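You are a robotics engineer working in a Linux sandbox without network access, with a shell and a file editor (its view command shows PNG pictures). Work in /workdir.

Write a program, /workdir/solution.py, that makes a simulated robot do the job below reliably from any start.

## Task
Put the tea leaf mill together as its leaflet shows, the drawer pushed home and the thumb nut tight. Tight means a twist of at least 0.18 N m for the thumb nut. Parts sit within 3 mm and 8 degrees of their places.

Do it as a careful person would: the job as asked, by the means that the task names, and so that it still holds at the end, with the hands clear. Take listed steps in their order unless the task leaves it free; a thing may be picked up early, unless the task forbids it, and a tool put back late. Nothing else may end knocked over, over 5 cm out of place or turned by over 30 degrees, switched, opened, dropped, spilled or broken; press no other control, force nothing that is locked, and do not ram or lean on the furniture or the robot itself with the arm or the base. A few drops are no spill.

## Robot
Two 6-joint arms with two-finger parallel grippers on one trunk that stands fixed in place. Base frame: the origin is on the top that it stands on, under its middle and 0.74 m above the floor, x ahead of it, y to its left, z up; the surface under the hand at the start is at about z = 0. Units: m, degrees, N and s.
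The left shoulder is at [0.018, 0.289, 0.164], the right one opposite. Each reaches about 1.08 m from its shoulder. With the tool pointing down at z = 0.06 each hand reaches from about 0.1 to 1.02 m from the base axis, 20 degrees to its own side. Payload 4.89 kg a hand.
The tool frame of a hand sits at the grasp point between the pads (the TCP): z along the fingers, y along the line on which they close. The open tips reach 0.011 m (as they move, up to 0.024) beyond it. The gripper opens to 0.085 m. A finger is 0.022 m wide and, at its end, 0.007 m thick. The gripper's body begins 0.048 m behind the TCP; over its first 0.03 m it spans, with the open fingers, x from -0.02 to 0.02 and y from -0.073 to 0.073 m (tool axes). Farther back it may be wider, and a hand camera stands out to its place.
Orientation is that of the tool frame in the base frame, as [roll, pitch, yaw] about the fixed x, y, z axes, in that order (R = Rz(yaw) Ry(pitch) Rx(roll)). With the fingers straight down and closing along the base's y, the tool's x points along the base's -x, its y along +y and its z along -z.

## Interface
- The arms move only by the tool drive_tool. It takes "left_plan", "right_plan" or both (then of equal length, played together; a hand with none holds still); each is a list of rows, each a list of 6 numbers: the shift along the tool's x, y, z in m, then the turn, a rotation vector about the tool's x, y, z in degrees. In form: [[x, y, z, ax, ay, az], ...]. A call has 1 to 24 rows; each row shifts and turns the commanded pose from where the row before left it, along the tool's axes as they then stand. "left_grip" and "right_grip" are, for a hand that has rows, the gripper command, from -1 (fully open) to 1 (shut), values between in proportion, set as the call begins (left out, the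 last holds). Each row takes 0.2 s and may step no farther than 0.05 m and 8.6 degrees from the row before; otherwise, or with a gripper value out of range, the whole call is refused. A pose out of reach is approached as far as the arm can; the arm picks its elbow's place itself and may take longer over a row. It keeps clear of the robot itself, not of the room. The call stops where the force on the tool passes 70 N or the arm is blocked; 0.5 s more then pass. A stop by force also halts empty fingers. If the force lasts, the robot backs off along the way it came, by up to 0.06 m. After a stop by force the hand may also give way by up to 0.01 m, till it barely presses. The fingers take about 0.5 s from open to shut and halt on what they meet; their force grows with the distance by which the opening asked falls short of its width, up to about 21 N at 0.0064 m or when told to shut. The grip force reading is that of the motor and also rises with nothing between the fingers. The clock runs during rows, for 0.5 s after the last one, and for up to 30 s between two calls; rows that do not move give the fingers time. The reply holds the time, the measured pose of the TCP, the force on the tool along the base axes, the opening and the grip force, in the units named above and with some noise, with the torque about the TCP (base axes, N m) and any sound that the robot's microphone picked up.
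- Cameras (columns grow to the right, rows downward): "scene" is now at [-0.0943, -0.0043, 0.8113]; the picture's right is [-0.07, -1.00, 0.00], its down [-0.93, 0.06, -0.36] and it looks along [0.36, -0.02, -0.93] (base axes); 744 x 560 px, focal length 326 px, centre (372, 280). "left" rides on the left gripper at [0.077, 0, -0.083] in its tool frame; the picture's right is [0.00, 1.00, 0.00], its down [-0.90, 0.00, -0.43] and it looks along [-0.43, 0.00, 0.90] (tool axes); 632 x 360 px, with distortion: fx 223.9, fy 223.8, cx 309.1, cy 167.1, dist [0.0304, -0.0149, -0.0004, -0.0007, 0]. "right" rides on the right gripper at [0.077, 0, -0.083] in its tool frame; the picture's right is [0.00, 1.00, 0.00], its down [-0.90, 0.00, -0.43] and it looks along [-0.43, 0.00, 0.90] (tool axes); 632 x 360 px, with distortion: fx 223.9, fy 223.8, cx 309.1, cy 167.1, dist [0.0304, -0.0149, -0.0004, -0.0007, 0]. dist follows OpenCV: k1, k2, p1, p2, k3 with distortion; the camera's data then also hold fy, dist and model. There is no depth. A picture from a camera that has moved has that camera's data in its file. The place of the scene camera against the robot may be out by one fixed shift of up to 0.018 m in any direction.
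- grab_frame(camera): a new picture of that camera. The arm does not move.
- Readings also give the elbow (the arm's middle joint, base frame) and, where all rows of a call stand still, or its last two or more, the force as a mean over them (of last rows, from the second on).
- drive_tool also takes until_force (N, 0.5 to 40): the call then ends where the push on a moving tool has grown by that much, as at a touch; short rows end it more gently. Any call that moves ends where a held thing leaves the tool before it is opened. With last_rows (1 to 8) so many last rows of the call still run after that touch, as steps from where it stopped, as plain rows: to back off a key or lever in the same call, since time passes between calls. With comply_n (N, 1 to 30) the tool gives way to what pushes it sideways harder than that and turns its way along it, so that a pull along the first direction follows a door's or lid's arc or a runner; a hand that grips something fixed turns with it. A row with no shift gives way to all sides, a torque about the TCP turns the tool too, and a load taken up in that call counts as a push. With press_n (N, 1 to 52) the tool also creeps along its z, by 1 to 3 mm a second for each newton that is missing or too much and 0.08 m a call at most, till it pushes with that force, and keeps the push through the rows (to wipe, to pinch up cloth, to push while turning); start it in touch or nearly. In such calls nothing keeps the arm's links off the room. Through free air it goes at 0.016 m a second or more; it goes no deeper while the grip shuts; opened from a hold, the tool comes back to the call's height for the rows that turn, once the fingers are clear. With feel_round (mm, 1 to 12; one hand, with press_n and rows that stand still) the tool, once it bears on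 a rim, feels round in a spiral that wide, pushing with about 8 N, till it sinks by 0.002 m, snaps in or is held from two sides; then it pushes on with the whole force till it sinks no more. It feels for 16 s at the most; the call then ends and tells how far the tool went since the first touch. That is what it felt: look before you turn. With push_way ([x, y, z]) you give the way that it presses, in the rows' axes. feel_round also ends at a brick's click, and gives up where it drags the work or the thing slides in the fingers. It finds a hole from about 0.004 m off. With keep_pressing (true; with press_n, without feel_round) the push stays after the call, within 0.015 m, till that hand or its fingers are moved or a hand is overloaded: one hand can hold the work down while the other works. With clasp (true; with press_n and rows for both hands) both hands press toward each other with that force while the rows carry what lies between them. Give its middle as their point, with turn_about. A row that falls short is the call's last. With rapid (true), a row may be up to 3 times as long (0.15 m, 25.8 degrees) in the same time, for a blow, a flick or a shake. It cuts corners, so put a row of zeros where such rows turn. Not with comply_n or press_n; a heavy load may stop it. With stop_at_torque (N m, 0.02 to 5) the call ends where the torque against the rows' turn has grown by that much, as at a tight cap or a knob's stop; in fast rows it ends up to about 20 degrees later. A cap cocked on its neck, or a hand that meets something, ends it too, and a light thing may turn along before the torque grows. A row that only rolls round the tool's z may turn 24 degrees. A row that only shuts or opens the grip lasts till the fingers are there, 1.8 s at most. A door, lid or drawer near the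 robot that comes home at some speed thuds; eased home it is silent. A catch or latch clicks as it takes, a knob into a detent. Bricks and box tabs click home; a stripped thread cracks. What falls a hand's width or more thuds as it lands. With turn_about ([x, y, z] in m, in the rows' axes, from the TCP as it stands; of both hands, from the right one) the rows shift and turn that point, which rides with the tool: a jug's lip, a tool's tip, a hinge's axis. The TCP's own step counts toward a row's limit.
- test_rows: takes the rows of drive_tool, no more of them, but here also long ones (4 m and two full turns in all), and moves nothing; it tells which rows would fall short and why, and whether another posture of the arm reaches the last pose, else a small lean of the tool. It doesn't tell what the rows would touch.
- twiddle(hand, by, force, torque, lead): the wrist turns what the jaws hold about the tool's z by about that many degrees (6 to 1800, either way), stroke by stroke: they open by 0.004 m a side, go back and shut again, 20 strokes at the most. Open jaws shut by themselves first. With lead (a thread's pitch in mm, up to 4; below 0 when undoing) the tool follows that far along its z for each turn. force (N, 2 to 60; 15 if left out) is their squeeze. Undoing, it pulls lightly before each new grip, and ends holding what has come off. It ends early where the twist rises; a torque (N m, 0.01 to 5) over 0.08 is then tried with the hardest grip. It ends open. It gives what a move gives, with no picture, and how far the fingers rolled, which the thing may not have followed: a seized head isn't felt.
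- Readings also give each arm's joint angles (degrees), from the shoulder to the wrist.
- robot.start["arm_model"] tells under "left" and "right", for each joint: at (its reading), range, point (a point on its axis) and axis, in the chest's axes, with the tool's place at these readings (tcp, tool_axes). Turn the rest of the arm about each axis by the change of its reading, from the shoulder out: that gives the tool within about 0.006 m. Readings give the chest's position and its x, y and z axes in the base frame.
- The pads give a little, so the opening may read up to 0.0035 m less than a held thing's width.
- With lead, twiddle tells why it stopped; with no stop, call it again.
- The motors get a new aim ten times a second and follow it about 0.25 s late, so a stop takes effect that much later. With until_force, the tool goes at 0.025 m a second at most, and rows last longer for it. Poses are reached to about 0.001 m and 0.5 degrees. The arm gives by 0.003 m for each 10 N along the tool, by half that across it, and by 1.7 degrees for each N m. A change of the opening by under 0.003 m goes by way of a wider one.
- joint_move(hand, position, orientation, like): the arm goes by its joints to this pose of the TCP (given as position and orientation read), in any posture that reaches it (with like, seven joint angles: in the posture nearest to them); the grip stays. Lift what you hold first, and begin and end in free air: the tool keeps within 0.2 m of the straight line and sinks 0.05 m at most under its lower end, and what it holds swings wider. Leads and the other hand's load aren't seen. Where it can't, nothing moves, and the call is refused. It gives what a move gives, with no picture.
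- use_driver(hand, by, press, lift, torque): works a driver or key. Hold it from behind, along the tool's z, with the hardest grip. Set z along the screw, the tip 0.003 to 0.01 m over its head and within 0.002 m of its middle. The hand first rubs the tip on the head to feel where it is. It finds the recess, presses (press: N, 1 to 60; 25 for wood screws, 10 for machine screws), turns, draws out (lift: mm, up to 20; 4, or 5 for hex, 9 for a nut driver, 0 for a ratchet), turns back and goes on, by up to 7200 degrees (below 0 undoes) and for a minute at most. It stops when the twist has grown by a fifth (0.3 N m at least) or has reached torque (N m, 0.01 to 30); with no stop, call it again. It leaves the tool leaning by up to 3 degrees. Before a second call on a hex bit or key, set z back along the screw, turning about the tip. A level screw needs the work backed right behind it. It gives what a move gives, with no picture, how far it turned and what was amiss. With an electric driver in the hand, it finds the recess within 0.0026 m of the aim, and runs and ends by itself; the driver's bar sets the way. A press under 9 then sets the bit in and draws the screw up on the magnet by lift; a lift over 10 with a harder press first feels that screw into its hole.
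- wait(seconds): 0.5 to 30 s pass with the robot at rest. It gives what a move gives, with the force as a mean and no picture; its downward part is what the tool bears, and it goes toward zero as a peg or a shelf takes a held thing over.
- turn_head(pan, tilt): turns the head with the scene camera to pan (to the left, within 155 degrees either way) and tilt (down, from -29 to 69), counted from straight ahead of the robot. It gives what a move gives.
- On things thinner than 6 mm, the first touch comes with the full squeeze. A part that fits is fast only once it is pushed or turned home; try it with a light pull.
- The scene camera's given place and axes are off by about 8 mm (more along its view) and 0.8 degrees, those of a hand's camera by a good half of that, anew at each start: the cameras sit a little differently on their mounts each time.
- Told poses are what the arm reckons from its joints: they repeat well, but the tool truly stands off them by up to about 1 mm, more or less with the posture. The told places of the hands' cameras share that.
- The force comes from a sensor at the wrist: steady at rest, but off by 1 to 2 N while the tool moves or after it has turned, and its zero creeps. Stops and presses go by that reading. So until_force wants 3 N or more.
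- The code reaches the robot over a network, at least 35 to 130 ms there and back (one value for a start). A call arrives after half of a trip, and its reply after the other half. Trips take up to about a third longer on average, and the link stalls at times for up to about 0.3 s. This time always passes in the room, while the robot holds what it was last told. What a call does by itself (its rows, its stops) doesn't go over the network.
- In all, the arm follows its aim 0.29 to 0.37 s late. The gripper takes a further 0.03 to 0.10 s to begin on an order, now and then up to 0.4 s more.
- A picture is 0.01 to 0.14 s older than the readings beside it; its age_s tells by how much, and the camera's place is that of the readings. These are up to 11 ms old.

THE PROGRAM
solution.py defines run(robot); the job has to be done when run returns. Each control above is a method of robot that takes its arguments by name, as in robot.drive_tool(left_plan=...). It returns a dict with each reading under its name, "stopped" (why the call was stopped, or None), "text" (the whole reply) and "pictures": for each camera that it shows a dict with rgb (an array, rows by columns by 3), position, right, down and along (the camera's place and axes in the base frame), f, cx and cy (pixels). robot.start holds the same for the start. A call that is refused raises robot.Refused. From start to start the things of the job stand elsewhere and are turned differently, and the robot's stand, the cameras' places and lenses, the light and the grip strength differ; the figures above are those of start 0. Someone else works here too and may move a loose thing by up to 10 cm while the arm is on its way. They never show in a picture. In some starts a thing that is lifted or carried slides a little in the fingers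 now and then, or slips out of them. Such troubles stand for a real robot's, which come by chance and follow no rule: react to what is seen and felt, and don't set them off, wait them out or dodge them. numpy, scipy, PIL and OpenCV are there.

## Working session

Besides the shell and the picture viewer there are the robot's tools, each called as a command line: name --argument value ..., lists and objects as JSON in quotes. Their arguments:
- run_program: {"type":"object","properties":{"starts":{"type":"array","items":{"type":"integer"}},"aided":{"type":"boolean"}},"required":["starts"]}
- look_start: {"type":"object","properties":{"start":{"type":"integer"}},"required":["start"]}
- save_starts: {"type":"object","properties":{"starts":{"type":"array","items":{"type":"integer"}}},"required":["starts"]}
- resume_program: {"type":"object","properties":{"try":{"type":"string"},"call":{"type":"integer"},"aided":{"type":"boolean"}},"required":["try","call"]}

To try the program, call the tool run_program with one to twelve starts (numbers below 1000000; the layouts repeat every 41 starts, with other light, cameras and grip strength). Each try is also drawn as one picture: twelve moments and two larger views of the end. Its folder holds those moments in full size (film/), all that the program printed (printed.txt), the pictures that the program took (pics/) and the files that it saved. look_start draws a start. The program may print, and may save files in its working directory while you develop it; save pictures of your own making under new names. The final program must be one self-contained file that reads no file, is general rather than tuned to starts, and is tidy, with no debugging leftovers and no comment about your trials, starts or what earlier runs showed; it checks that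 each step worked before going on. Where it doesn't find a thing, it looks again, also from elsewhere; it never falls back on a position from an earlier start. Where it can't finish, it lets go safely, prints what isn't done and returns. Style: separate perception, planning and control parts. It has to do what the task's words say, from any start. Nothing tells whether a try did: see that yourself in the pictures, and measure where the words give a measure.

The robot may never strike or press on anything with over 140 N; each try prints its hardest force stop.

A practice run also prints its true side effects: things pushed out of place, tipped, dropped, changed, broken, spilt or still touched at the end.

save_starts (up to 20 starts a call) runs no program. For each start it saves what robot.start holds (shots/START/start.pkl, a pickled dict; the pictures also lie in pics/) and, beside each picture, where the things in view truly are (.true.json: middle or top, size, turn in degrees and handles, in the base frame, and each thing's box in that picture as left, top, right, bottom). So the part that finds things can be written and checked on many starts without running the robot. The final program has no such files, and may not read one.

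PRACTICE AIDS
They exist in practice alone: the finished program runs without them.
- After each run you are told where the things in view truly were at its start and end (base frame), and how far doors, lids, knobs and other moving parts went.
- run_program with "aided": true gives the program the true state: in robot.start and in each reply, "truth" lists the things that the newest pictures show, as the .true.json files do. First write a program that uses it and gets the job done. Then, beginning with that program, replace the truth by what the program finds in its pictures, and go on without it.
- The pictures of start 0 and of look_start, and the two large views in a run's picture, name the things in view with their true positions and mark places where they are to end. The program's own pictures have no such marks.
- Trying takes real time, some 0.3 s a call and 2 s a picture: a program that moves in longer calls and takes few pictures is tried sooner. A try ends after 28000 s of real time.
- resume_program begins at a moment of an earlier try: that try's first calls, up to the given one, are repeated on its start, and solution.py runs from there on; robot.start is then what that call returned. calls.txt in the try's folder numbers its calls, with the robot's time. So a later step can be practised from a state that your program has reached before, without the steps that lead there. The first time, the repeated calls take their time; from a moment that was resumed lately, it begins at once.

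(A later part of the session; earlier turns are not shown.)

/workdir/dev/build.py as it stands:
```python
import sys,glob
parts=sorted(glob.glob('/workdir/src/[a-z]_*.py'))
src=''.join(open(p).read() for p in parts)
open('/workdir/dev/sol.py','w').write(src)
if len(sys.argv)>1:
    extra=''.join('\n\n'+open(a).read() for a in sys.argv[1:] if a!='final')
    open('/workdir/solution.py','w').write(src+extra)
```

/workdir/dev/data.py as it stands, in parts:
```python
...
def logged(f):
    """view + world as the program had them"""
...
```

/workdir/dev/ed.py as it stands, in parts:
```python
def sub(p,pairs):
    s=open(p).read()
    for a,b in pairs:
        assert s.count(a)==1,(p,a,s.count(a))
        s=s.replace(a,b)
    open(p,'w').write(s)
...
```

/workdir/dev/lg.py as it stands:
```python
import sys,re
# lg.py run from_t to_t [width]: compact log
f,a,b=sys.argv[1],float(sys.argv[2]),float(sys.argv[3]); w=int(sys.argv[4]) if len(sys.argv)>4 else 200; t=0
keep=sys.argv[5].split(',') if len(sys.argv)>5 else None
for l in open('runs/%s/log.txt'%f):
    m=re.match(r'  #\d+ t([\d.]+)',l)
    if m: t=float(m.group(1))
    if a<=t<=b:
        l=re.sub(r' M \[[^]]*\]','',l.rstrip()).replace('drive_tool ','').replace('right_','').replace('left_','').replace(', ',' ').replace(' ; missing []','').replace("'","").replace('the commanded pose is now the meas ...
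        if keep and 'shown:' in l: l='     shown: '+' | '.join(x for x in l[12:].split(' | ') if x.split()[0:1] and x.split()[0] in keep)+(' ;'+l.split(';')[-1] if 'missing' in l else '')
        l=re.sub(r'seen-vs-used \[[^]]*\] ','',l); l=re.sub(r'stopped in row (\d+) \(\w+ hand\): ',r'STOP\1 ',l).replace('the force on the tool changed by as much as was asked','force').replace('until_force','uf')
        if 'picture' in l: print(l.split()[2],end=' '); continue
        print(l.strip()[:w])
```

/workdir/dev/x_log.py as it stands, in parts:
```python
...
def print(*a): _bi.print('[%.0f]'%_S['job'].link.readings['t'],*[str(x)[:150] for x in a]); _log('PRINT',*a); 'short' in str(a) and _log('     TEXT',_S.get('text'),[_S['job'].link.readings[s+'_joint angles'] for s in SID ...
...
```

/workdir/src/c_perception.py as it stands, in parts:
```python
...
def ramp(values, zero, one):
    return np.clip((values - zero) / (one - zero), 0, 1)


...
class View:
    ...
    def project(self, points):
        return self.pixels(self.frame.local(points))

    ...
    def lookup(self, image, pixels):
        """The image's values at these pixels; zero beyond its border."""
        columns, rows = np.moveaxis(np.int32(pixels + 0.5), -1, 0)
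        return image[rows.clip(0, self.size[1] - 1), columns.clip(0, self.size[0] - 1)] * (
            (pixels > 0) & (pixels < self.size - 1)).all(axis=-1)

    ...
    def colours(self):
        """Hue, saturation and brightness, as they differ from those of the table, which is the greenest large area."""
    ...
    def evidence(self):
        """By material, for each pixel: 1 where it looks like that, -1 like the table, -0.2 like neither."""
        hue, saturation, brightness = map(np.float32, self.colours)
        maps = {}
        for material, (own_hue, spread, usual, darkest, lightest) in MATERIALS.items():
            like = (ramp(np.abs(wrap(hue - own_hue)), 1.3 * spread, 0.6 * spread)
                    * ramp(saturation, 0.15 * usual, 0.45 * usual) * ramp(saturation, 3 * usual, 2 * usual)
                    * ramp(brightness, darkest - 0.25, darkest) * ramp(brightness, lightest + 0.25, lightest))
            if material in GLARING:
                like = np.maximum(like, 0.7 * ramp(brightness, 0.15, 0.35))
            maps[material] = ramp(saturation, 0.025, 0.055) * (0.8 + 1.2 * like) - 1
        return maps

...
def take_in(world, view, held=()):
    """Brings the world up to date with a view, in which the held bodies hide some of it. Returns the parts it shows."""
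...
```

View /workdir/m.png

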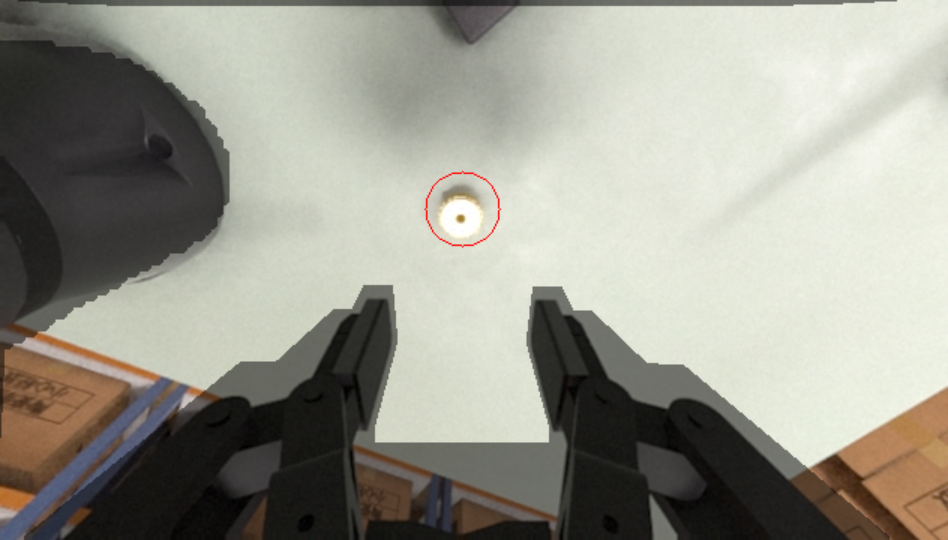

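```bash
cd /workdir; cat dev/t_track.py; cat > /tmp/e.py <<'EOF'
import sys; sys.path.insert(0,'dev')
from ed import *
sub('src/c_perception.py',[
('''        maps = {}
        for material, (own_hue''','''        glare = np.maximum(ramp(brightness, 0.15, 0.35), ramp(self.rgb.min(axis=2), 242, 252) * (brightness > 0.07))
        maps = {}
        for material, (own_hue'''),
('''np.maximum(like, 0.7 * ramp(brightness, 0.15, 0.35))''','''np.maximum(like, 0.7 * glare)''')])
EOF
python3 /tmp/e.py; python3 dev/build.py; cat > /tmp/v.py <<'EOF'
import sys; sys.path.insert(0,'dev')
from data import *
for n in (56,57,58,59):
    v,W=logged('runs/037_start28/v%03d.pkl'%n)
    px=v.project(np.array([.275,-.328,.015]))+[[5,0],[0,5],[-5,0],[30,0]]
    s=take_in(W,v); print(n,v.lookup(v.rgb[...,2],px),v.lookup(v.colours[2],px),{t.name:(round(b.colour,2),round(b.support,2)) for t,b in s.items()})
EOF
python3 /tmp/v.py
```

```text
"""Tracking quality at the true place, and for the drawer turned round."""
from data import *
import sys
out=[]
for run in sys.argv[2:]:
  for f in sorted(glob.glob(run+'/v*.pkl')):
    v,W=logged(f)
    if not v.calibrated: continue
    held=[Body(v.load.part.shape,v.hand*v.load.in_tool)] if v.load else []
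    for t in SEARCH_ORDER:
        if t in v.inview and W.loose(t) and v.raw[t]['tilt']<3 and v.raw[t]['foot_top_z'][0]<0.003:
            if t is MILL and (MILL not in W.places): continue
            S=Search(v,W.table,[*bodies_of(W,but=[t]),*held]); sh=W.shape(t); P=v.truth[t]
            if t is MILL: P=min((P*Frame.upright(0,0,0,q) for q in(0,90,180,270)),key=lambda p:abs(wrap(p.yaw-W.places[MILL].yaw)))
            if S.colour(sh,P)[1]<0.2: continue
            b=S.refine(sh,P,0.004); r=dict(f=f,t=t.name,c=b.colour,s=b.support,n=b.points,v=b.share,e=np.linalg.norm((b.place.p-P.p)[:2]),d=np.linalg.norm(v.frame.p-P.p),step=v.step)
            if t is DRAWER:
                c=Frame((0,-0.003,0)); b=S.refine(sh,P*c*Frame.upright(0,0,0,180)*c.inverse(),0.004); r.update(c2=b.colour,s2=b.support,n2=b.points,v2=b.share)
            out.append(r)
pickle.dump(out,open(sys.argv[1],'wb'))
56 [253.    246.    235.    211.025] [0.183 0.17  0.144 0.049] {'thumb nut': (np.float64(0.23), np.float64(0.85))}
57 [220.951 215.    184.072 202.236] [0.192 0.173 0.14  0.086] {'leaf mill base': (np.float64(0.63), np.float64(0.76))}
58 [ 72.046  77.011  76.93  203.09 ] [-0.41  -0.341 -0.346  0.03 ] {'leaf mill base': (np.float64(0.68), np.float64(0.81)), 'thumb nut': (np.float64(0.98), np.float64(0.92))}
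59 [110.    133.    132.    176.837] [-0.201 -0.117 -0.014 -0.093] {'leaf mill base': (np.float64(0.61), np.float64(0.75)), 'thumb nut': (np.float64(0.55), np.float64(0.91))}
```

```bash
cd /workdir; sed -i 's/ramp(self.rgb.min(axis=2), 242, 252) \* (brightness > 0.07))/ramp(self.rgb.mean(axis=2), 232, 246) * (brightness > 0.1))/' src/c_perception.py; python3 dev/build.py; python3 /tmp/v.py; cat dev/mock.py
```

```text
56 [253.    246.    235.    211.025] [0.183 0.17  0.144 0.049] {'thumb nut': (np.float64(0.38), np.float64(0.85))}
57 [220.951 215.    184.072 202.236] [0.192 0.173 0.14  0.086] {'leaf mill base': (np.float64(0.63), np.float64(0.76))}
58 [ 72.046  77.011  76.93  203.09 ] [-0.41  -0.341 -0.346  0.03 ] {'leaf mill base': (np.float64(0.68), np.float64(0.81)), 'thumb nut': (np.float64(0.98), np.float64(0.92))}
59 [110.    133.    132.    176.837] [-0.201 -0.117 -0.014 -0.093] {'leaf mill base': (np.float64(0.61), np.float64(0.75)), 'thumb nut': (np.float64(0.55), np.float64(0.91))}
"""Kinematic mock: runs Job with perfect perception, to test the planning. mock.py seed[f] starts (f: a part falls over)"""
import sol
from truth import *
import sys,time,traceback
class Refused(Exception): pass
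def nm(t): return t.name.split()[-1]+('' if t is t.part else '(%s%d)'%('XYZ'[t.axis],t.angle))
class Robot:
    Refused=Refused
    def __init__(s,n,seed):
        d=load(f'/workdir/shots/{n}/start.pkl'); s.r=d; s.start=s.r; s.T=true_world(shot_things(n)).places; s.wall=EDGES[n]+0.02; s.t=0; s.calls=0
        s.rng=np.random.default_rng(seed*100+n); s.seed=seed; s.held=None; s.ev=[]; s.F={t:t for t in (*SEARCH_ORDER,LEAFLET)}; s.cpu=0; s.last=time.process_time()
        for t in SEARCH_ORDER:
            if t not in s.T: s.T[t]=Frame.upright(0.4,-0.4); s.ev.append('made-up '+t.name)
    def shove(s,t,form=None):
        for _ in range(200):
            P=s.T[t]; Q=Frame.upright(*(P.p+heading(s.rng.uniform(0,360))*(s.rng.uniform(0,.08) if form else s.rng.uniform(.05,.1)))[:2],0,P.yaw+s.rng.uniform(-15,15)*(12 if form else 1)); pts=Q(np.vstack([(form or s.F[t]).shape.vertices,(form or s.F[t]).shape.samples[0]]))
            if min(thing_distance(s.F[o],p.local(pts)).min() for o,p in s.T.items() if o is not t)>0.01 and pts[:,0].min()>0.06 and pts[:,1].max()<s.wall-.06 and min(np.linalg.norm((pts-(0.018,y,0))[:,:2],axis=1).min() for y in(-.289,.289))>.1:
                s.T[t]=Q; s.F[t]=form or s.F[t]; s.ev.append(('FALL ' if form else 'shove ')+nm(s.F[t])); return
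    def frame(s,h): return Frame(s.r[h+'_position'],Rotation.from_euler('xyz',s.r[h+'_orientation'],degrees=True).as_matrix())
    def drive_tool(s,**k):
        s.cpu=max(s.cpu,time.process_time()-s.last)
        h='left' if 'left_plan' in k else 'right'; F=s.frame(h); s.calls+=1
        for row in k[h+'_plan']:
            assert np.linalg.norm(row[:3])<=.05 and np.linalg.norm(row[3:])<=(24 if not any(row[:5]) else 8.6),row
            F=F*Frame(row[:3],Rotation.from_rotvec(row[3:],degrees=True).as_matrix())
        s.t+=.7+.2*len(k[h+'_plan']); s.r=dict(s.r); s.r[h+'_position']=F.p; s.r[h+'_orientation']=Rotation.from_matrix(F.R).as_euler('xyz',degrees=True); s.r['stopped']='torque' if 'stop_at_torque' in k else None
        if s.held and s.held[0]==h:
            t=s.held[1]
            if t is s.faller and F.p[2]>0.1:
                s.faller=None; s.held=None; s.r[h+'_opening']=0.0; s.r['stopped']='left the tool'; s.shove(t,t.forms[1+s.rng.integers(len(t.falls))])
            else: s.T[t]=F*s.held[2]
        if h+'_grip' in k:
            g=k[h+'_grip']; s.r[h+'_opening']=float(np.interp(-g,[-1,-.6,-.3,0,.3,.6,1],[0.0,0.0177,0.0297,0.0423,0.0552,0.0683,0.085]))
            if g==1 and s.want:
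                f,w,taken=s.want; t=f.part; s.want=None; H=F.inverse()*s.T[t]*s.F[t].inner*f.inner.inverse()
                s.held=(h,t,taken if s.F[t].round else H); s.F[t]=f; s.r[h+'_opening']=w
            elif g<1 and s.held:
                t=s.held[1]; s.held=None
                if s.T[t].lean>2: s.ev.append('LEAN %.0f'%s.T[t].lean)
                s.T[t]=Frame.upright(*s.T[t].p[:2],0,s.T[t].yaw); s.F[t]=s.F[t].settled
        s.last=time.process_time()
        return s.r
    def test_rows(s,**k): return {'text':''}
    def twiddle(s,**k): return {**s.r,'stopped':'torque asked'}
class V:
    def __init__(s,frame): s.frame=frame
    def table_bounds(s): return np.array([[-.09,-.55],[.73,R.wall-.02]])
def _view(self,side): return V(self.hands.arms[side].frame*Frame(CAMERA_IN_TOOL,np.array([[0,1,0],[-.9,0,-.43],[-.43,0,.9]]).T))
def _take_in(world,view,held=()):
    shown={}
    def inview(t,P): q=view.frame.local(P(t.shape.samples[0])); return np.mean((q[:,2]>0)&(abs(q[:,0]/q[:,2])<1.3)&(abs(q[:,1]/q[:,2]-.06)<.8))>.3
    for t in filter(world.loose,SEARCH_ORDER):
        f=R.F[t]
        if inview(f,R.T[t]): world.put(f,R.T[t]); shown[t]=Body(f.shape,R.T[t])
        elif world.form(t) and inview(world.form(t),world.places[world.form(t)]): world.forget(t)
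    return shown
sol.Eyes.view=_view; sol.take_in=_take_in; sol.follow_load=lambda v,l,o:None; sol.calibrate=lambda w,v:Frame(); sol.slot_signs=lambda v,m:0; sol.front_of=lambda s:0
sol.find_leaflet=lambda v:R.T[LEAFLET]; sol.seat_check=lambda v,w,p:0.0 if p in w.fitted else np.inf; sol.attitude=lambda w,p,v:(R.F[p],R.T[p]) if v else None
sol.print=lambda *a:R.ev.append('!'+' '.join(map(str,a)).replace('Setback: ',''))
def wrapm(cls,name,f):
    g=getattr(cls,name)
    def h(self,*a,**k): f(self,*a,**k); return g(self,*a,**k)
    setattr(cls,name,h)
def _take(self,c,l):
    R.want=(l.form,l.hold.width,l.taken)
    if R.seed and l.part is R.when: R.when=None; R.shove(R.what)
    if c.side=='left' or not l.for_fitting or c.way[0][2]<.2 or c.rest[3]*LINKS[OTHER[c.side]].side<-10 and abs(c.rest-self.hands.arms[OTHER[c.side]].state).max()>.01: R.ev.append('%s:%s%s%s%s'%(nm(l.form),c.side[0],'' if l.for_fitting else ' relay t%d'%c.way[0][4],' low' if c.way[0][2]<.2 else '',' rest%d'%c.rest[3] if c.rest[3]*LINKS[OTHER[c.side]].side<-10 else ''))
def _turn(self,c): R.want=(MILL,.007,None); R.ev.append('turn %s %d'%(c.side[0],c.way[-1][3]-c.way[0][3]))
wrapm(Job,'take',_take); wrapm(Job,'turn_mill',_turn)
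wrapm(Eyes,'seek',lambda s,t:R.ev.append('seek '+t.name.split()[-1]))
_m=load('/workdir/shots/0/start.pkl'); LINKS={h:Linkage(_m['arm_model'][h],np.array(_m['chest position'])) for h in SIDES}
Job.SETBACKS=5
def one(n,seed,falls=False):
    global R
    R=Robot(n,seed); R.want=None; R.when=STEPS[R.rng.integers(7)] if R.rng.random()<.5 else DRAWER; R.what=MILL if R.rng.random()<.6 else R.when; t0=time.process_time()
    R.faller=STEPS[(n+seed)%7] if falls else None
    try: sol.run(R)
    except Exception: R.ev.append(traceback.format_exc()[-900:])
    print(n,'t%.0f c%d cpu%.0f/%.0f'%(R.t,R.calls,time.process_time()-t0,R.cpu),' | '.join(k if len(g)==1 else '%s x%d'%(k,len(g)) for k,g in((k,list(g)) for k,g in itertools.groupby(R.ev))),flush=True)
if __name__=='__main__':
    seed=int(sys.argv[1].rstrip('f'))
    for n in (range(sys.argv[2]=='odd',40,2) if sys.argv[2] in('odd','even') else map(int,sys.argv[2:])): one(n,seed,sys.argv[1][-1]=='f')
```

```bash
cd /workdir; export OMP_NUM_THREADS=1; python3 dev/build.py dev/x_log.py; rm -rf src_038; cp -r src src_038; (nohup python3 dev/mock.py 3f even > /tmp/m3e.txt 2>&1; nohup python3 dev/mock.py 3f odd > /tmp/m3o.txt 2>&1) > /dev/null 2>&1 & sleep 1
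```

```text
(no output)
```

run_program --starts '[22,25,30,31,32,33,35,36,37,39,0,26]' --aided true

```text
start 22: the program ran to its end; ended at 744 s after 414 calls; force stops 0; side effects: none; picture: runs/038_start22/film.png
truly, at the start (base frame, m): leaf mill base middle [0.249, -0.004, 0.085], turned 95.0 degrees; powder drawer middle [0.132, 0.203, 0.017], turned -51.0 degrees; burr cone middle [0.328, 0.317, 0.013], turned 11.0 degrees; burr ring middle [0.122, 0.053, 0.01], turned 123.0 degrees; copper hopper middle [0.295, 0.141, 0.025], turned 0.0 degrees; hopper lid middle [0.382, 0.012, 0.011], turned 17.0 degrees; mill crank middle [0.423, -0.144, 0.018], turned 111.0 degrees; thumb nut middle [0.036, -0.103, 0.008], turned 11.0 degrees; leaflet middle [0.602, -0.01, 0.133], turned -89.0 degrees
truly, at the end (base frame, m): leaf mill base middle [0.215, -0.003, 0.085], turned 70.0 degrees; powder drawer middle [0.142, 0.211, 0.017], turned -50.0 degrees; burr cone middle [0.328, 0.317, 0.013], turned 11.0 degrees; burr ring middle [0.122, 0.053, 0.01], turned 123.0 degrees; copper hopper middle [0.295, 0.141, 0.025], turned 0.0 degrees; hopper lid middle [0.382, 0.012, 0.011], turned 17.0 degrees; mill crank middle [0.423, -0.144, 0.018], turned 111.0 degrees; thumb nut middle [0.036, -0.103, 0.008], turned 11.0 degrees
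[164] Setback: the fingers missed the powder drawer
[249] Setback: the fingers missed the powder drawer
[332] Setback: the fingers missed the powder drawer
[406] Setback: the fingers missed the powder drawer
[488] Setback: the fingers missed the powder drawer
[578] Setback: the fingers missed the powder drawer
[661] Setback: the fingers missed the powder drawer
[736] Setback: the fingers missed the powder drawer
[744] Not done: powder drawer, burr cone, burr ring, copper hopper, hopper lid, mill crank, thumb nut
[744] end; calls 414 pictures 77 real 1309 s cpu 112 s

start 25: the program ran to its end; ended at 178 s after 105 calls; force stops 0; side effects: none; picture: runs/038_start25/film.png
truly, at the start (base frame, m): leaf mill base middle [0.279, -0.124, 0.085], turned 3.0 degrees; powder drawer middle [0.115, 0.198, 0.017], turned -40.0 degrees; burr cone middle [0.465, 0.269, 0.013], turned -141.0 degrees; burr ring middle [0.316, 0.011, 0.01], turned -112.0 degrees; copper hopper middle [0.406, -0.057, 0.025], turned 154.0 degrees; hopper lid middle [0.086, -0.255, 0.011], turned 152.0 degrees; mill crank middle [0.357, 0.146, 0.018], turned 114.0 degrees; thumb nut middle [0.241, -0.24, 0.008], turned -84.0 degrees; leaflet middle [0.566, -0.096, 0.133], turned -92.0 degrees
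truly, at the end (base frame, m): leaf mill base middle [0.281, -0.123, 0.085], turned -157.0 degrees; powder drawer middle [0.068, 0.252, 0.017], turned -38.0 degrees; burr cone middle [0.465, 0.269, 0.013], turned -141.0 degrees; burr ring middle [0.316, 0.011, 0.01], turned -112.0 degrees; copper hopper middle [0.406, -0.057, 0.025], turned 154.0 degrees; hopper lid middle [0.086, -0.255, 0.011], turned 152.0 degrees; mill crank middle [0.357, 0.146, 0.018], turned 114.0 degrees; thumb nut middle [0.241, -0.24, 0.008], turned -84.0 degrees
[94] Setback: the powder drawer has moved
[98] Setback: the powder drawer has moved
[111] Setback: the powder drawer has moved
[152] Setback: the powder drawer cannot be reached where it seems to be
[164] Setback: the powder drawer cannot be reached where it seems to be
[167] Setback: the powder drawer cannot be reached where it seems to be
[170] Setback: the powder drawer cannot be reached where it seems to be
[178] Setback: the powder drawer cannot be reached where it seems to be
[178] Not done: powder drawer, burr cone, burr ring, copper hopper, hopper lid, mill crank, thumb nut
[178] end; calls 105 pictures 22 real 421 s cpu 44 s

start 30: the program ran to its end; ended at 517 s after 287 calls; force stops 0; side effects: none; picture: runs/038_start30/film.png
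truly, at the start (base frame, m): leaf mill base middle [0.293, -0.111, 0.085], turned -90.0 degrees; powder drawer middle [0.265, 0.031, 0.017], turned 114.0 degrees; burr cone middle [0.43, 0.014, 0.013], turned 161.0 degrees; burr ring middle [0.413, 0.173, 0.01], turned -160.0 degrees; copper hopper middle [0.363, -0.284, 0.025], turned -152.0 degrees; hopper lid middle [0.418, -0.132, 0.011], turned 4.0 degrees; mill crank middle [0.16, -0.216, 0.018], turned -14.0 degrees; thumb nut middle [0.268, -0.254, 0.008], turned -163.0 degrees; leaflet middle [0.618, -0.157, 0.133], turned -91.0 degrees
truly, at the end (base frame, m): leaf mill base middle [0.292, -0.112, 0.085], turned -90.0 degrees; powder drawer middle [0.271, -0.112, 0.031], turned -90.0 degrees; copper hopper middle [0.291, -0.113, 0.106], turned -152.0 degrees; hopper lid middle [0.292, -0.113, 0.136], turned 6.0 degrees; mill crank middle [0.29, -0.148, 0.165], turned -93.0 degrees; thumb nut middle [0.292, -0.112, 0.166], turned 25.0 degrees; leaflet middle [0.618, -0.157, 0.133], turned -91.0 degrees
[517] end; calls 287 pictures 59 real 1244 s cpu 62 s

start 31: the program ran to its end; ended at 671 s after 376 calls; force stops 0; side effects: none; picture: runs/038_start31/film.png
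truly, at the start (base frame, m): leaf mill base middle [0.416, -0.124, 0.085], turned 86.0 degrees; powder drawer middle [0.238, 0.278, 0.017], turned 81.0 degrees; burr cone middle [0.242, 0.106, 0.013], turned 42.0 degrees; burr ring middle [0.145, 0.56, 0.01], turned -170.0 degrees; copper hopper middle [0.24, -0.094, 0.025], turned 151.0 degrees; hopper lid middle [0.238, -0.206, 0.011], turned -41.0 degrees; mill crank middle [0.143, -0.01, 0.018], turned 71.0 degrees; thumb nut middle [0.099, -0.211, 0.008], turned -152.0 degrees; leaflet middle [0.618, 0.109, 0.133], turned -91.0 degrees
truly, at the end (base frame, m): leaf mill base middle [0.402, -0.116, 0.085], turned 62.0 degrees; powder drawer middle [0.42, -0.125, 0.031], turned 62.0 degrees; copper hopper middle [0.402, -0.116, 0.106], turned 150.0 degrees; hopper lid middle [0.402, -0.116, 0.136], turned -42.0 degrees; mill crank middle [0.42, -0.085, 0.165], turned 59.0 degrees; thumb nut middle [0.402, -0.116, 0.166], turned 78.0 degrees; leaflet middle [0.618, 0.109, 0.133], turned -91.0 degrees
[118] Setback: the leaf mill base has moved
[146] Setback: the part does not come into line with the mill
[670] end; calls 376 pictures 80 real 1493 s cpu 75 s

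start 32: the program ran to its end; ended at 733 s after 376 calls; force stops 0; side effects: none; picture: runs/038_start32/film.png
truly, at the start (base frame, m): leaf mill base middle [0.199, -0.042, 0.085], turned -25.0 degrees; powder drawer middle [0.371, 0.127, 0.017], turned -53.0 degrees; burr cone middle [0.059, 0.182, 0.013], turned 72.0 degrees; burr ring middle [0.292, 0.245, 0.01], turned 62.0 degrees; copper hopper middle [0.403, -0.127, 0.025], turned 2.0 degrees; hopper lid middle [0.215, -0.284, 0.011], turned 166.0 degrees; mill crank middle [0.295, -0.485, 0.018], turned 140.0 degrees; thumb nut middle [0.354, -0.263, 0.008], turned -35.0 degrees; leaflet middle [0.57, -0.107, 0.133], turned -96.0 degrees
truly, at the end (base frame, m): leaf mill base middle [0.163, -0.041, 0.085], turned -54.0 degrees; powder drawer middle [0.147, -0.054, 0.031], turned -54.0 degrees; burr cone middle [0.163, -0.041, 0.088], turned 70.0 degrees; burr ring middle [0.162, -0.041, 0.085], turned 62.0 degrees; copper hopper middle [0.162, -0.041, 0.106], turned 3.0 degrees; hopper lid middle [0.163, -0.041, 0.136], turned 166.0 degrees; mill crank middle [0.183, -0.071, 0.165], turned -57.0 degrees; thumb nut middle [0.163, -0.041, 0.166], turned 85.0 degrees; leaflet middle [0.57, -0.107, 0.133], turned -96.0 degrees
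[120] Setback: the powder drawer has moved
[733] end; calls 376 pictures 67 real 1653 s cpu 70 s

start 33: the program ran to its end; ended at 686 s after 357 calls; force stops 0; side effects: none; picture: runs/038_start33/film.png
truly, at the start (base frame, m): leaf mill base middle [0.317, -0.148, 0.085], turned 72.0 degrees; powder drawer middle [0.28, 0.011, 0.017], turned -117.0 degrees; burr cone middle [0.139, -0.105, 0.013], turned -147.0 degrees; burr ring middle [0.347, 0.131, 0.01], turned 79.0 degrees; copper hopper middle [0.261, -0.287, 0.025], turned -131.0 degrees; hopper lid middle [0.377, -0.437, 0.011], turned 69.0 degrees; mill crank middle [0.41, -0.315, 0.018], turned 167.0 degrees; thumb nut middle [0.245, -0.453, 0.008], turned -62.0 degrees; leaflet middle [0.599, -0.141, 0.133], turned -97.0 degrees
truly, at the end (base frame, m): leaf mill base middle [0.318, -0.149, 0.085], turned 47.0 degrees; powder drawer middle [0.333, -0.163, 0.031], turned 47.0 degrees; copper hopper middle [0.319, -0.15, 0.106], turned -131.0 degrees; hopper lid middle [0.319, -0.149, 0.136], turned 68.0 degrees; mill crank middle [0.344, -0.124, 0.165], turned 44.0 degrees; thumb nut middle [0.318, -0.149, 0.166], turned 57.0 degrees; leaflet middle [0.599, -0.141, 0.133], turned -97.0 degrees
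[86] Setback: the powder drawer has moved
[686] end; calls 357 pictures 62 real 1540 s cpu 72 s

start 35: the program ran to its end; ended at 930 s after 467 calls; force stops 0; side effects: none; picture: runs/038_start35/film.png
truly, at the start (base frame, m): leaf mill base middle [0.231, 0.048, 0.085], turned 82.0 degrees; powder drawer middle [0.295, -0.114, 0.017], turned 53.0 degrees; burr cone middle [0.413, 0.244, 0.013], turned 114.0 degrees; burr ring middle [0.395, 0.026, 0.01], turned 72.0 degrees; copper hopper middle [0.423, -0.072, 0.025], turned 173.0 degrees; hopper lid middle [0.231, -0.259, 0.011], turned -136.0 degrees; mill crank middle [0.109, -0.201, 0.018], turned 155.0 degrees; thumb nut middle [0.319, -0.362, 0.008], turned 122.0 degrees; leaflet middle [0.6, 0.041, 0.133], turned -89.0 degrees
truly, at the end (base frame, m): leaf mill base middle [0.233, 0.043, 0.085], turned 103.0 degrees; powder drawer middle [0.253, 0.048, 0.031], turned 103.0 degrees; copper hopper middle [0.233, 0.043, 0.106], turned 173.0 degrees; hopper lid middle [0.233, 0.043, 0.136], turned -101.0 degrees; mill crank middle [0.225, 0.078, 0.165], turned 102.0 degrees; thumb nut middle [0.233, 0.043, 0.166], turned -115.0 degrees; leaflet middle [0.6, 0.041, 0.133], turned -89.0 degrees
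[475] Setback: stopped in row 11 (right hand): the held thing left the tool; the commanded pose is now the measured one
[930] end; calls 467 pictures 96 real 1919 s cpu 87 s

start 36: the program ran to its end; ended at 575 s after 321 calls; force stops 0; side effects: none; picture: runs/038_start36/film.png
truly, at the start (base frame, m): leaf mill base middle [0.158, 0.006, 0.085], turned 37.0 degrees; powder drawer middle [0.34, 0.264, 0.017], turned 48.0 degrees; burr cone middle [0.145, 0.278, 0.013], turned 95.0 degrees; burr ring middle [0.396, 0.063, 0.01], turned 95.0 degrees; copper hopper middle [0.376, -0.141, 0.025], turned 142.0 degrees; hopper lid middle [0.442, -0.369, 0.011], turned 59.0 degrees; mill crank middle [0.259, -0.289, 0.018], turned 76.0 degrees; thumb nut middle [0.179, -0.352, 0.008], turned 176.0 degrees; leaflet middle [0.586, -0.065, 0.133], turned -95.0 degrees
truly, at the end (base frame, m): leaf mill base middle [0.156, 0.004, 0.085], turned 35.0 degrees; powder drawer middle [0.168, -0.013, 0.031], turned 35.0 degrees; burr cone middle [0.156, 0.004, 0.088], turned 91.0 degrees; burr ring middle [0.156, 0.003, 0.085], turned 154.0 degrees; copper hopper middle [0.156, 0.003, 0.106], turned 145.0 degrees; hopper lid middle [0.156, 0.003, 0.136], turned 58.0 degrees; mill crank middle [0.185, 0.024, 0.165], turned 34.0 degrees; thumb nut middle [0.156, 0.004, 0.166], turned -96.0 degrees; leaflet middle [0.586, -0.065, 0.133], turned -95.0 degrees
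[220] Setback: the copper hopper has moved
[574] end; calls 321 pictures 66 real 1308 s cpu 54 s

start 37: the program ran to its end; ended at 646 s after 366 calls; force stops 0; side effects: none; picture: runs/038_start37/film.png
truly, at the start (base frame, m): leaf mill base middle [0.23, 0.079, 0.085], turned -144.0 degrees; powder drawer middle [0.078, 0.117, 0.017], turned 172.0 degrees; burr cone middle [0.414, 0.427, 0.013], turned -104.0 degrees; burr ring middle [0.167, 0.495, 0.01], turned 6.0 degrees; copper hopper middle [0.266, -0.343, 0.025], turned -117.0 degrees; hopper lid middle [0.326, -0.208, 0.011], turned 70.0 degrees; mill crank middle [0.392, 0.051, 0.018], turned -45.0 degrees; thumb nut middle [0.459, -0.119, 0.008], turned 80.0 degrees; leaflet middle [0.602, 0.157, 0.133], turned -83.0 degrees
truly, at the end (base frame, m): leaf mill base middle [0.233, 0.078, 0.085], turned -118.0 degrees; powder drawer middle [0.215, 0.088, 0.031], turned -118.0 degrees; burr cone middle [0.233, 0.079, 0.088], turned -105.0 degrees; burr ring middle [0.233, 0.079, 0.085], turned 4.0 degrees; copper hopper middle [0.233, 0.079, 0.106], turned -120.0 degrees; hopper lid middle [0.233, 0.079, 0.136], turned 70.0 degrees; mill crank middle [0.215, 0.047, 0.165], turned -120.0 degrees; thumb nut middle [0.233, 0.078, 0.166], turned -96.0 degrees; leaflet middle [0.602, 0.157, 0.133], turned -83.0 degrees
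[406] Setback: stopped in row 7 (right hand): the held thing left the tool; the commanded pose is now the measured one
[646] end; calls 366 pictures 77 real 1455 s cpu 81 s

start 39: the program ran to its end; ended at 1008 s after 531 calls; force stops 0; side effects: none; picture: runs/038_start39/film.png
truly, at the start (base frame, m): leaf mill base middle [0.281, -0.059, 0.085], turned -88.0 degrees; powder drawer middle [0.271, 0.126, 0.017], turned -38.0 degrees; burr cone middle [0.142, -0.039, 0.013], turned -123.0 degrees; burr ring middle [0.29, 0.302, 0.01], turned -120.0 degrees; copper hopper middle [0.09, -0.174, 0.025], turned 17.0 degrees; hopper lid middle [0.411, -0.176, 0.011], turned -177.0 degrees; mill crank middle [0.445, 0.011, 0.018], turned 137.0 degrees; thumb nut middle [0.229, -0.385, 0.008], turned -147.0 degrees; leaflet middle [0.609, -0.082, 0.133], turned -93.0 degrees
truly, at the end (base frame, m): leaf mill base middle [0.283, -0.058, 0.085], turned -65.0 degrees; powder drawer middle [0.264, -0.066, 0.031], turned -65.0 degrees; copper hopper middle [0.283, -0.059, 0.106], turned 14.0 degrees; hopper lid middle [0.283, -0.058, 0.136], turned -179.0 degrees; mill crank middle [0.297, -0.091, 0.165], turned -68.0 degrees; thumb nut middle [0.283, -0.058, 0.166], turned -125.0 degrees; leaflet middle [0.609, -0.082, 0.133], turned -93.0 degrees
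[113] Setback: the powder drawer has moved
[440] Setback: stopped in row 9 (right hand): the held thing left the tool; the commanded pose is now the measured one
[654] Setback: stopped in row 12 (right hand): the held thing left the tool; the commanded pose is now the measured one
[1008] end; calls 531 pictures 101 real 2288 s cpu 102 s

start 0: the program ran to its end; ended at 525 s after 297 calls; force stops 0; side effects: none; picture: runs/038_start0/film.png
truly, at the start (base frame, m): leaf mill base middle [0.235, -0.007, 0.085], turned 38.0 degrees; powder drawer middle [0.086, 0.216, 0.017], turned 108.0 degrees; burr cone middle [0.387, 0.117, 0.013], turned -149.0 degrees; burr ring middle [0.289, 0.232, 0.01], turned 129.0 degrees; copper hopper middle [0.13, -0.204, 0.025], turned -88.0 degrees; hopper lid middle [0.393, -0.193, 0.011], turned -102.0 degrees; mill crank middle [0.226, -0.206, 0.018], turned 115.0 degrees; thumb nut middle [0.382, -0.055, 0.008], turned -143.0 degrees; leaflet middle [0.577, 0.018, 0.133], turned -92.0 degrees
truly, at the end (base frame, m): leaf mill base middle [0.234, -0.008, 0.085], turned 38.0 degrees; powder drawer middle [0.247, -0.023, 0.031], turned 38.0 degrees; burr cone middle [0.235, -0.007, 0.088], turned -165.0 degrees; burr ring middle [0.234, -0.008, 0.085], turned 131.0 degrees; copper hopper middle [0.234, -0.008, 0.106], turned -102.0 degrees; hopper lid middle [0.235, -0.008, 0.136], turned -104.0 degrees; mill crank middle [0.264, 0.013, 0.165], turned 34.0 degrees; thumb nut middle [0.234, -0.008, 0.166], turned -133.0 degrees; leaflet middle [0.577, 0.018, 0.133], turned -92.0 degrees
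[524] end; calls 297 pictures 59 real 1188 s cpu 56 s

start 26: the program ran to its end; ended at 701 s after 344 calls; force stops 0; side effects: none; picture: runs/038_start26/film.png
truly, at the start (base frame, m): leaf mill base middle [0.215, 0.074, 0.085], turned 105.0 degrees; powder drawer middle [0.071, 0.152, 0.017], turned -169.0 degrees; burr cone middle [0.477, 0.434, 0.013], turned -147.0 degrees; burr ring middle [0.302, 0.28, 0.01], turned -6.0 degrees; copper hopper middle [0.359, -0.18, 0.025], turned 119.0 degrees; hopper lid middle [0.321, -0.082, 0.011], turned 89.0 degrees; mill crank middle [0.173, -0.118, 0.018], turned -129.0 degrees; thumb nut middle [0.39, 0.03, 0.008], turned 14.0 degrees; leaflet middle [0.58, 0.029, 0.133], turned -97.0 degrees
truly, at the end (base frame, m): leaf mill base middle [0.215, 0.074, 0.085], turned 105.0 degrees; powder drawer middle [0.235, 0.079, 0.031], turned 105.0 degrees; burr cone middle [0.215, 0.074, 0.088], turned -150.0 degrees; burr ring middle [0.215, 0.074, 0.085], turned -6.0 degrees; copper hopper middle [0.215, 0.074, 0.106], turned 98.0 degrees; hopper lid middle [0.216, 0.074, 0.136], turned 84.0 degrees; mill crank middle [0.207, 0.109, 0.165], turned 102.0 degrees; thumb nut middle [0.215, 0.074, 0.166], turned -30.0 degrees; leaflet middle [0.58, 0.029, 0.133], turned -97.0 degrees
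[280] Setback: the copper hopper has moved
[307] Setback: stopped in row 11 (right hand): the held thing left the tool; the commanded pose is now the measured one
[701] end; calls 344 pictures 70 real 1653 s cpu 63 s
```

```bash
cd /workdir; python3 dev/lg.py 038_start22 0 260 230 drawer | grep -v '^#.*rows  \[' 
```

```text
>> survey
v001 #9 t7.2 r 6 rows  [379.8 -250.6 490.2 0.1 20.1] F [0.1 0.3 0.1] o 0.0852
v002 #12 t9.4 l 6 rows  [335.5 250.1 490.2 -0.1 -19.8] F [-0.2 0.9 -1.3] o 0.0852
v003 #15 t11.9 r 7 rows  [334.9 -249.9 489.4 -0.1 -19.8] F [0.6 -0.2 -0.4] o 0.0852
v004 LEAFLET [510.4 -12.6 0.0 -0.0 0.0 0.5] [4.9 -1.0 0.0 -0.0 0.0 -0.5] wall 0.5920588370273737 [[-0.055 -0.605] [0.741 0.591]]
shown: drawer c0.95 s0.75 v1.0 e[1.6 -3.3] y-179.5
shown: drawer c0.97 s0.69 v1.0 e[-7.6 -2.2] y3.1
shown:
shown:
>> calibrate right
v005 shown:
v006 shown: drawer c0.96 s0.87 v1.0 e[1.2 4.7] y-0.3
v007 shown: drawer c0.98 s0.93 v1.0 e[0.5 -2.3] y0.1
v008 shown:
MOUNT [-3.5 -2.9 2.9 -0.0 0.6 -0.2]
shown:
shown: drawer c0.95 s0.83 v1.0 e[-1.0 0.1] y0.1
shown: drawer c0.98 s0.93 v1.0 e[-1.8 -0.6] y0.4
shown:
>> find_front
front None [ 2:1.2/0.19 3:1.3/0.06  1:1.8/0.03]
v009 shown: drawer c0.98 s0.82 v1.0 e[-1.2 0.7] y-0.2
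front 0 [ 2:1.2/0.19 3:1.3/0.06  1:1.8/0.03 0:2.1/1.01]
front 0 [ 2:1.2/0.19 3:1.3/0.06  1:1.8/0.03 0:2.1/1.01]
front 0 [ 2:1.2/0.19 3:1.3/0.06  1:1.8/0.03 0:2.1/1.01]
>> turn_mill right [248.0 -4.0 225.0 160.0 0.0] score 0.015
#38 t58.5 r 2 rows {grip: 0.27} [248.8 -5.0 224.6 185.0 0.3] F [2.4 -1.6 1.7] o 0.0312
v010 shown: drawer c0.99 s0.94 v1.0 e[-1.8 -0.0] y0.3
#40 t61.9 r 12 rows {uf: 5.0} [248.7 -4.2 173.2 185.0 -0.2] F [-0.6 0.0 0.6] o 0.0312
#41 t63.7 r 3 rows {grip: 1.0} [248.8 -4.4 173.3 184.9 -0.2] F [-0.1 -1.4 0.9] o 0.0069
#46 t73.7 r 2 rows {grip: 0.27} [249.9 -5.2 172.1 160.0 -0.1] F [-0.3 0.0 0.4] o 0.0309
v011 shown: drawer c1.00 s0.89 v0.9 e[-1.4 0.4] y0.6
>> find_front
front None []
v012 shown: drawer c0.99 s0.83 v1.0 e[-2.0 0.9] y-0.2
front 0 [0:2.1/1.21]
front 0 [0:2.1/1.21]
front 0 [0:2.1/1.21]
>> turn_mill right [215.0 -5.0 225.0 160.0 0.0] score 0.015
#55 t81.1 r 2 rows {grip: 0.27} [249.5 -5.2 225.2 159.8 0.3] F [-0.4 -0.2 0.7] o 0.0309
v013 shown: drawer c0.99 s0.91 v0.9 e[-1.3 0.1] y0.6
#57 t84.6 r 12 rows {uf: 5.0} [249.6 -4.9 172.6 160.2 -0.2] F [-0.1 -0.1 -0.2] o 0.0309
#58 t86.1 r 3 rows {grip: 1.0} [249.5 -5.1 172.7 160.2 -0.2] F [-0.4 -0.7 0.1] o 0.0069
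#61 t92.1 r 2 rows {grip: 0.27} [216.3 -3.6 171.9 160.2 -0.2] F [0.2 0.4 -0.4] o 0.0309
v014 shown: drawer c0.99 s0.92 v1.0 e[-1.4 0.1] y0.4
>> find_front
front None []
v015 shown: drawer c0.98 s0.86 v1.0 e[-1.9 0.6] y0.6
front 0 [0:2.1/1.26]
front 0 [0:2.1/1.26]
front 0 [0:2.1/1.26]
>> calibrate left
v016 shown: drawer c0.97 s0.90 v1.0 e[-3.9 -3.9] y0.1
v017 shown: drawer c0.97 s0.78 v1.0 e[5.9 -1.3] y0.6
v018 shown: drawer c0.93 s0.93 v1.0 e[-3.9 -3.7] y0.2
v019 shown:
MOUNT [1.5 2.6 4.9 -0.2 0.1 0.2]
shown: drawer c0.99 s0.89 v1.0 e[-0.7 -0.4] y0.1
shown: drawer c0.97 s0.77 v1.0 e[-0.8 -0.4] y0.5
shown: drawer c0.98 s0.94 v1.0 e[-0.7 0.0] y0.2
shown:
>> take left [171.0 230.0 40.0 -51.0 -20.0] score 0.015 drawer
#92 t147.6 l 2 rows {grip: 0.34} [187.1 212.1 224.8 -50.9 -19.9] F [-0.4 0.6 -1.0] o 0.0285
v020 shown: drawer c0.89 s0.90 v1.0 e[-0.2 -0.5] y0.4
#94 t153.5 l 24 rows {uf: 5.0} [187.2 211.8 106.8 -50.9 -19.9] F [0.2 0.6 0.4] o 0.0285
#95 t155.4 l 6 rows {uf: 5.0} [183.3 215.9 87.6 -50.4 -19.9] F [0.4 -0.6 -0.5] o 0.0285
v021 shown: drawer c0.83 s0.88 v0.9 e[-0.1 -1.0] y0.3
#97 t158.9 l 12 rows {uf: 5.0} [171.6 229.5 39.9 -50.4 -20.1] F [-0.1 0.0 0.2] o 0.0285
#98 t160.4 l 3 rows {grip: 1.0} [171.6 229.5 39.9 -50.4 -20.1] F [-0.2 0.3 0.4] o 0.0093
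#99 t161.8 l 2 rows {grip: 0.34} [171.6 229.5 39.9 -50.5 -20.1] F [-0.2 0.2 0.4] o 0.0279
#100 t164.5 l 10 rows {uf: 12} [181.1 219.3 77.8 -50.4 -20.2] F [-0.6 0.2 -0.1] o 0.0279
PRINT Setback: the fingers missed the powder drawer
#101 t170.0 l 24 rows {uf: 12} [180.3 219.7 195.6 -50.4 -20.0] F [0.2 -0.5 -0.1] o 0.0279
#102 t172.2 l 7 rows {uf: 12} [180.9 219.1 224.8 -50.4 -20.2] F [0.4 0.2 -0.1] o 0.0279
>> inspect powder drawer
v022 shown: drawer c0.99 s0.93 v1.0 e[-0.4 -0.5] y0.4
#108 t184.8 r 14 rows {uf: 5.0} [130.5 131.3 160.1 82.7 25.8] F [0.1 0.3 -0.1] o 0.0309
v023 shown: drawer c0.98 s0.92 v1.0 e[-0.4 -0.3] y0.4
v024 shown: drawer c0.97 s0.94 v1.0 e[-0.6 -0.6] y0.4
#115 t194.4 r 15 rows {uf: 5.0} [216.2 185.9 159.5 162.9 25.6] F [-0.2 0.1 -0.2] o 0.0309
v025 shown: drawer c0.98 s0.90 v1.0 e[-0.2 -0.5] y0.5
v026 shown: drawer c0.87 s0.97 v1.0 e[-0.0 -0.4] y0.9
#128 t209.7 r 3 rows {uf: 5.0} [6.6 203.4 216.6 2.8 26.1] F [0.0 0.2 0.4] o 0.0309
v027 shown: drawer c0.87 s0.95 v1.0 e[-0.1 -0.3] y0.9
ATTITUDE (drawer [140.9 210.2 0.0 0.0 0.0 -50.4]) true [0.133 0.204 0.017] tilt 0 yaw -51.0
>> take left [173.0 231.0 40.0 -50.0 -20.0] score 0.014 drawer
#140 t231.9 l 2 rows {grip: 0.34} [189.5 213.2 224.5 -50.0 -20.2] F [0.3 0.2 0.3] o 0.0279
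v028 shown: drawer c0.93 s0.91 v1.0 e[-0.2 -1.0] y0.8
#142 t237.8 l 24 rows {uf: 5.0} [187.0 211.2 106.8 -50.6 -20.0] F [-0.3 0.4 0.8] o 0.0279
#143 t239.8 l 6 rows {uf: 5.0} [184.2 217.5 87.5 -50.0 -19.8] F [0.6 -0.7 -0.5] o 0.0279
v029 shown: drawer c0.83 s0.89 v0.9 e[0.1 -1.3] y0.5
#145 t243.2 l 12 rows {uf: 5.0} [173.1 231.2 40.0 -50.5 -19.9] F [-0.6 -0.4 0.5] o 0.0279
#146 t244.8 l 3 rows {grip: 1.0} [173.1 231.2 40.0 -50.5 -19.9] F [-0.1 -0.3 0.5] o 0.0087
#147 t246.1 l 2 rows {grip: 0.34} [173.1 231.2 40.0 -50.5 -19.9] F [-0.2 -0.3 0.3] o 0.0279
#148 t248.6 l 9 rows {uf: 12} [181.9 220.9 77.3 -50.5 -19.9] F [-0.7 0.4 -0.2] o 0.0279
PRINT Setback: the fingers missed the powder drawer
#149 t254.2 l 24 rows {uf: 12} [180.9 220.6 195.0 -50.5 -19.9] F [0.9 0.5 -0.2] o 0.0279
#150 t256.3 l 7 rows {uf: 12} [182.4 221.1 224.7 -50.5 -19.9] F [-0.7 0.3 -0.3] o 0.0279
>> inspect powder drawer
```

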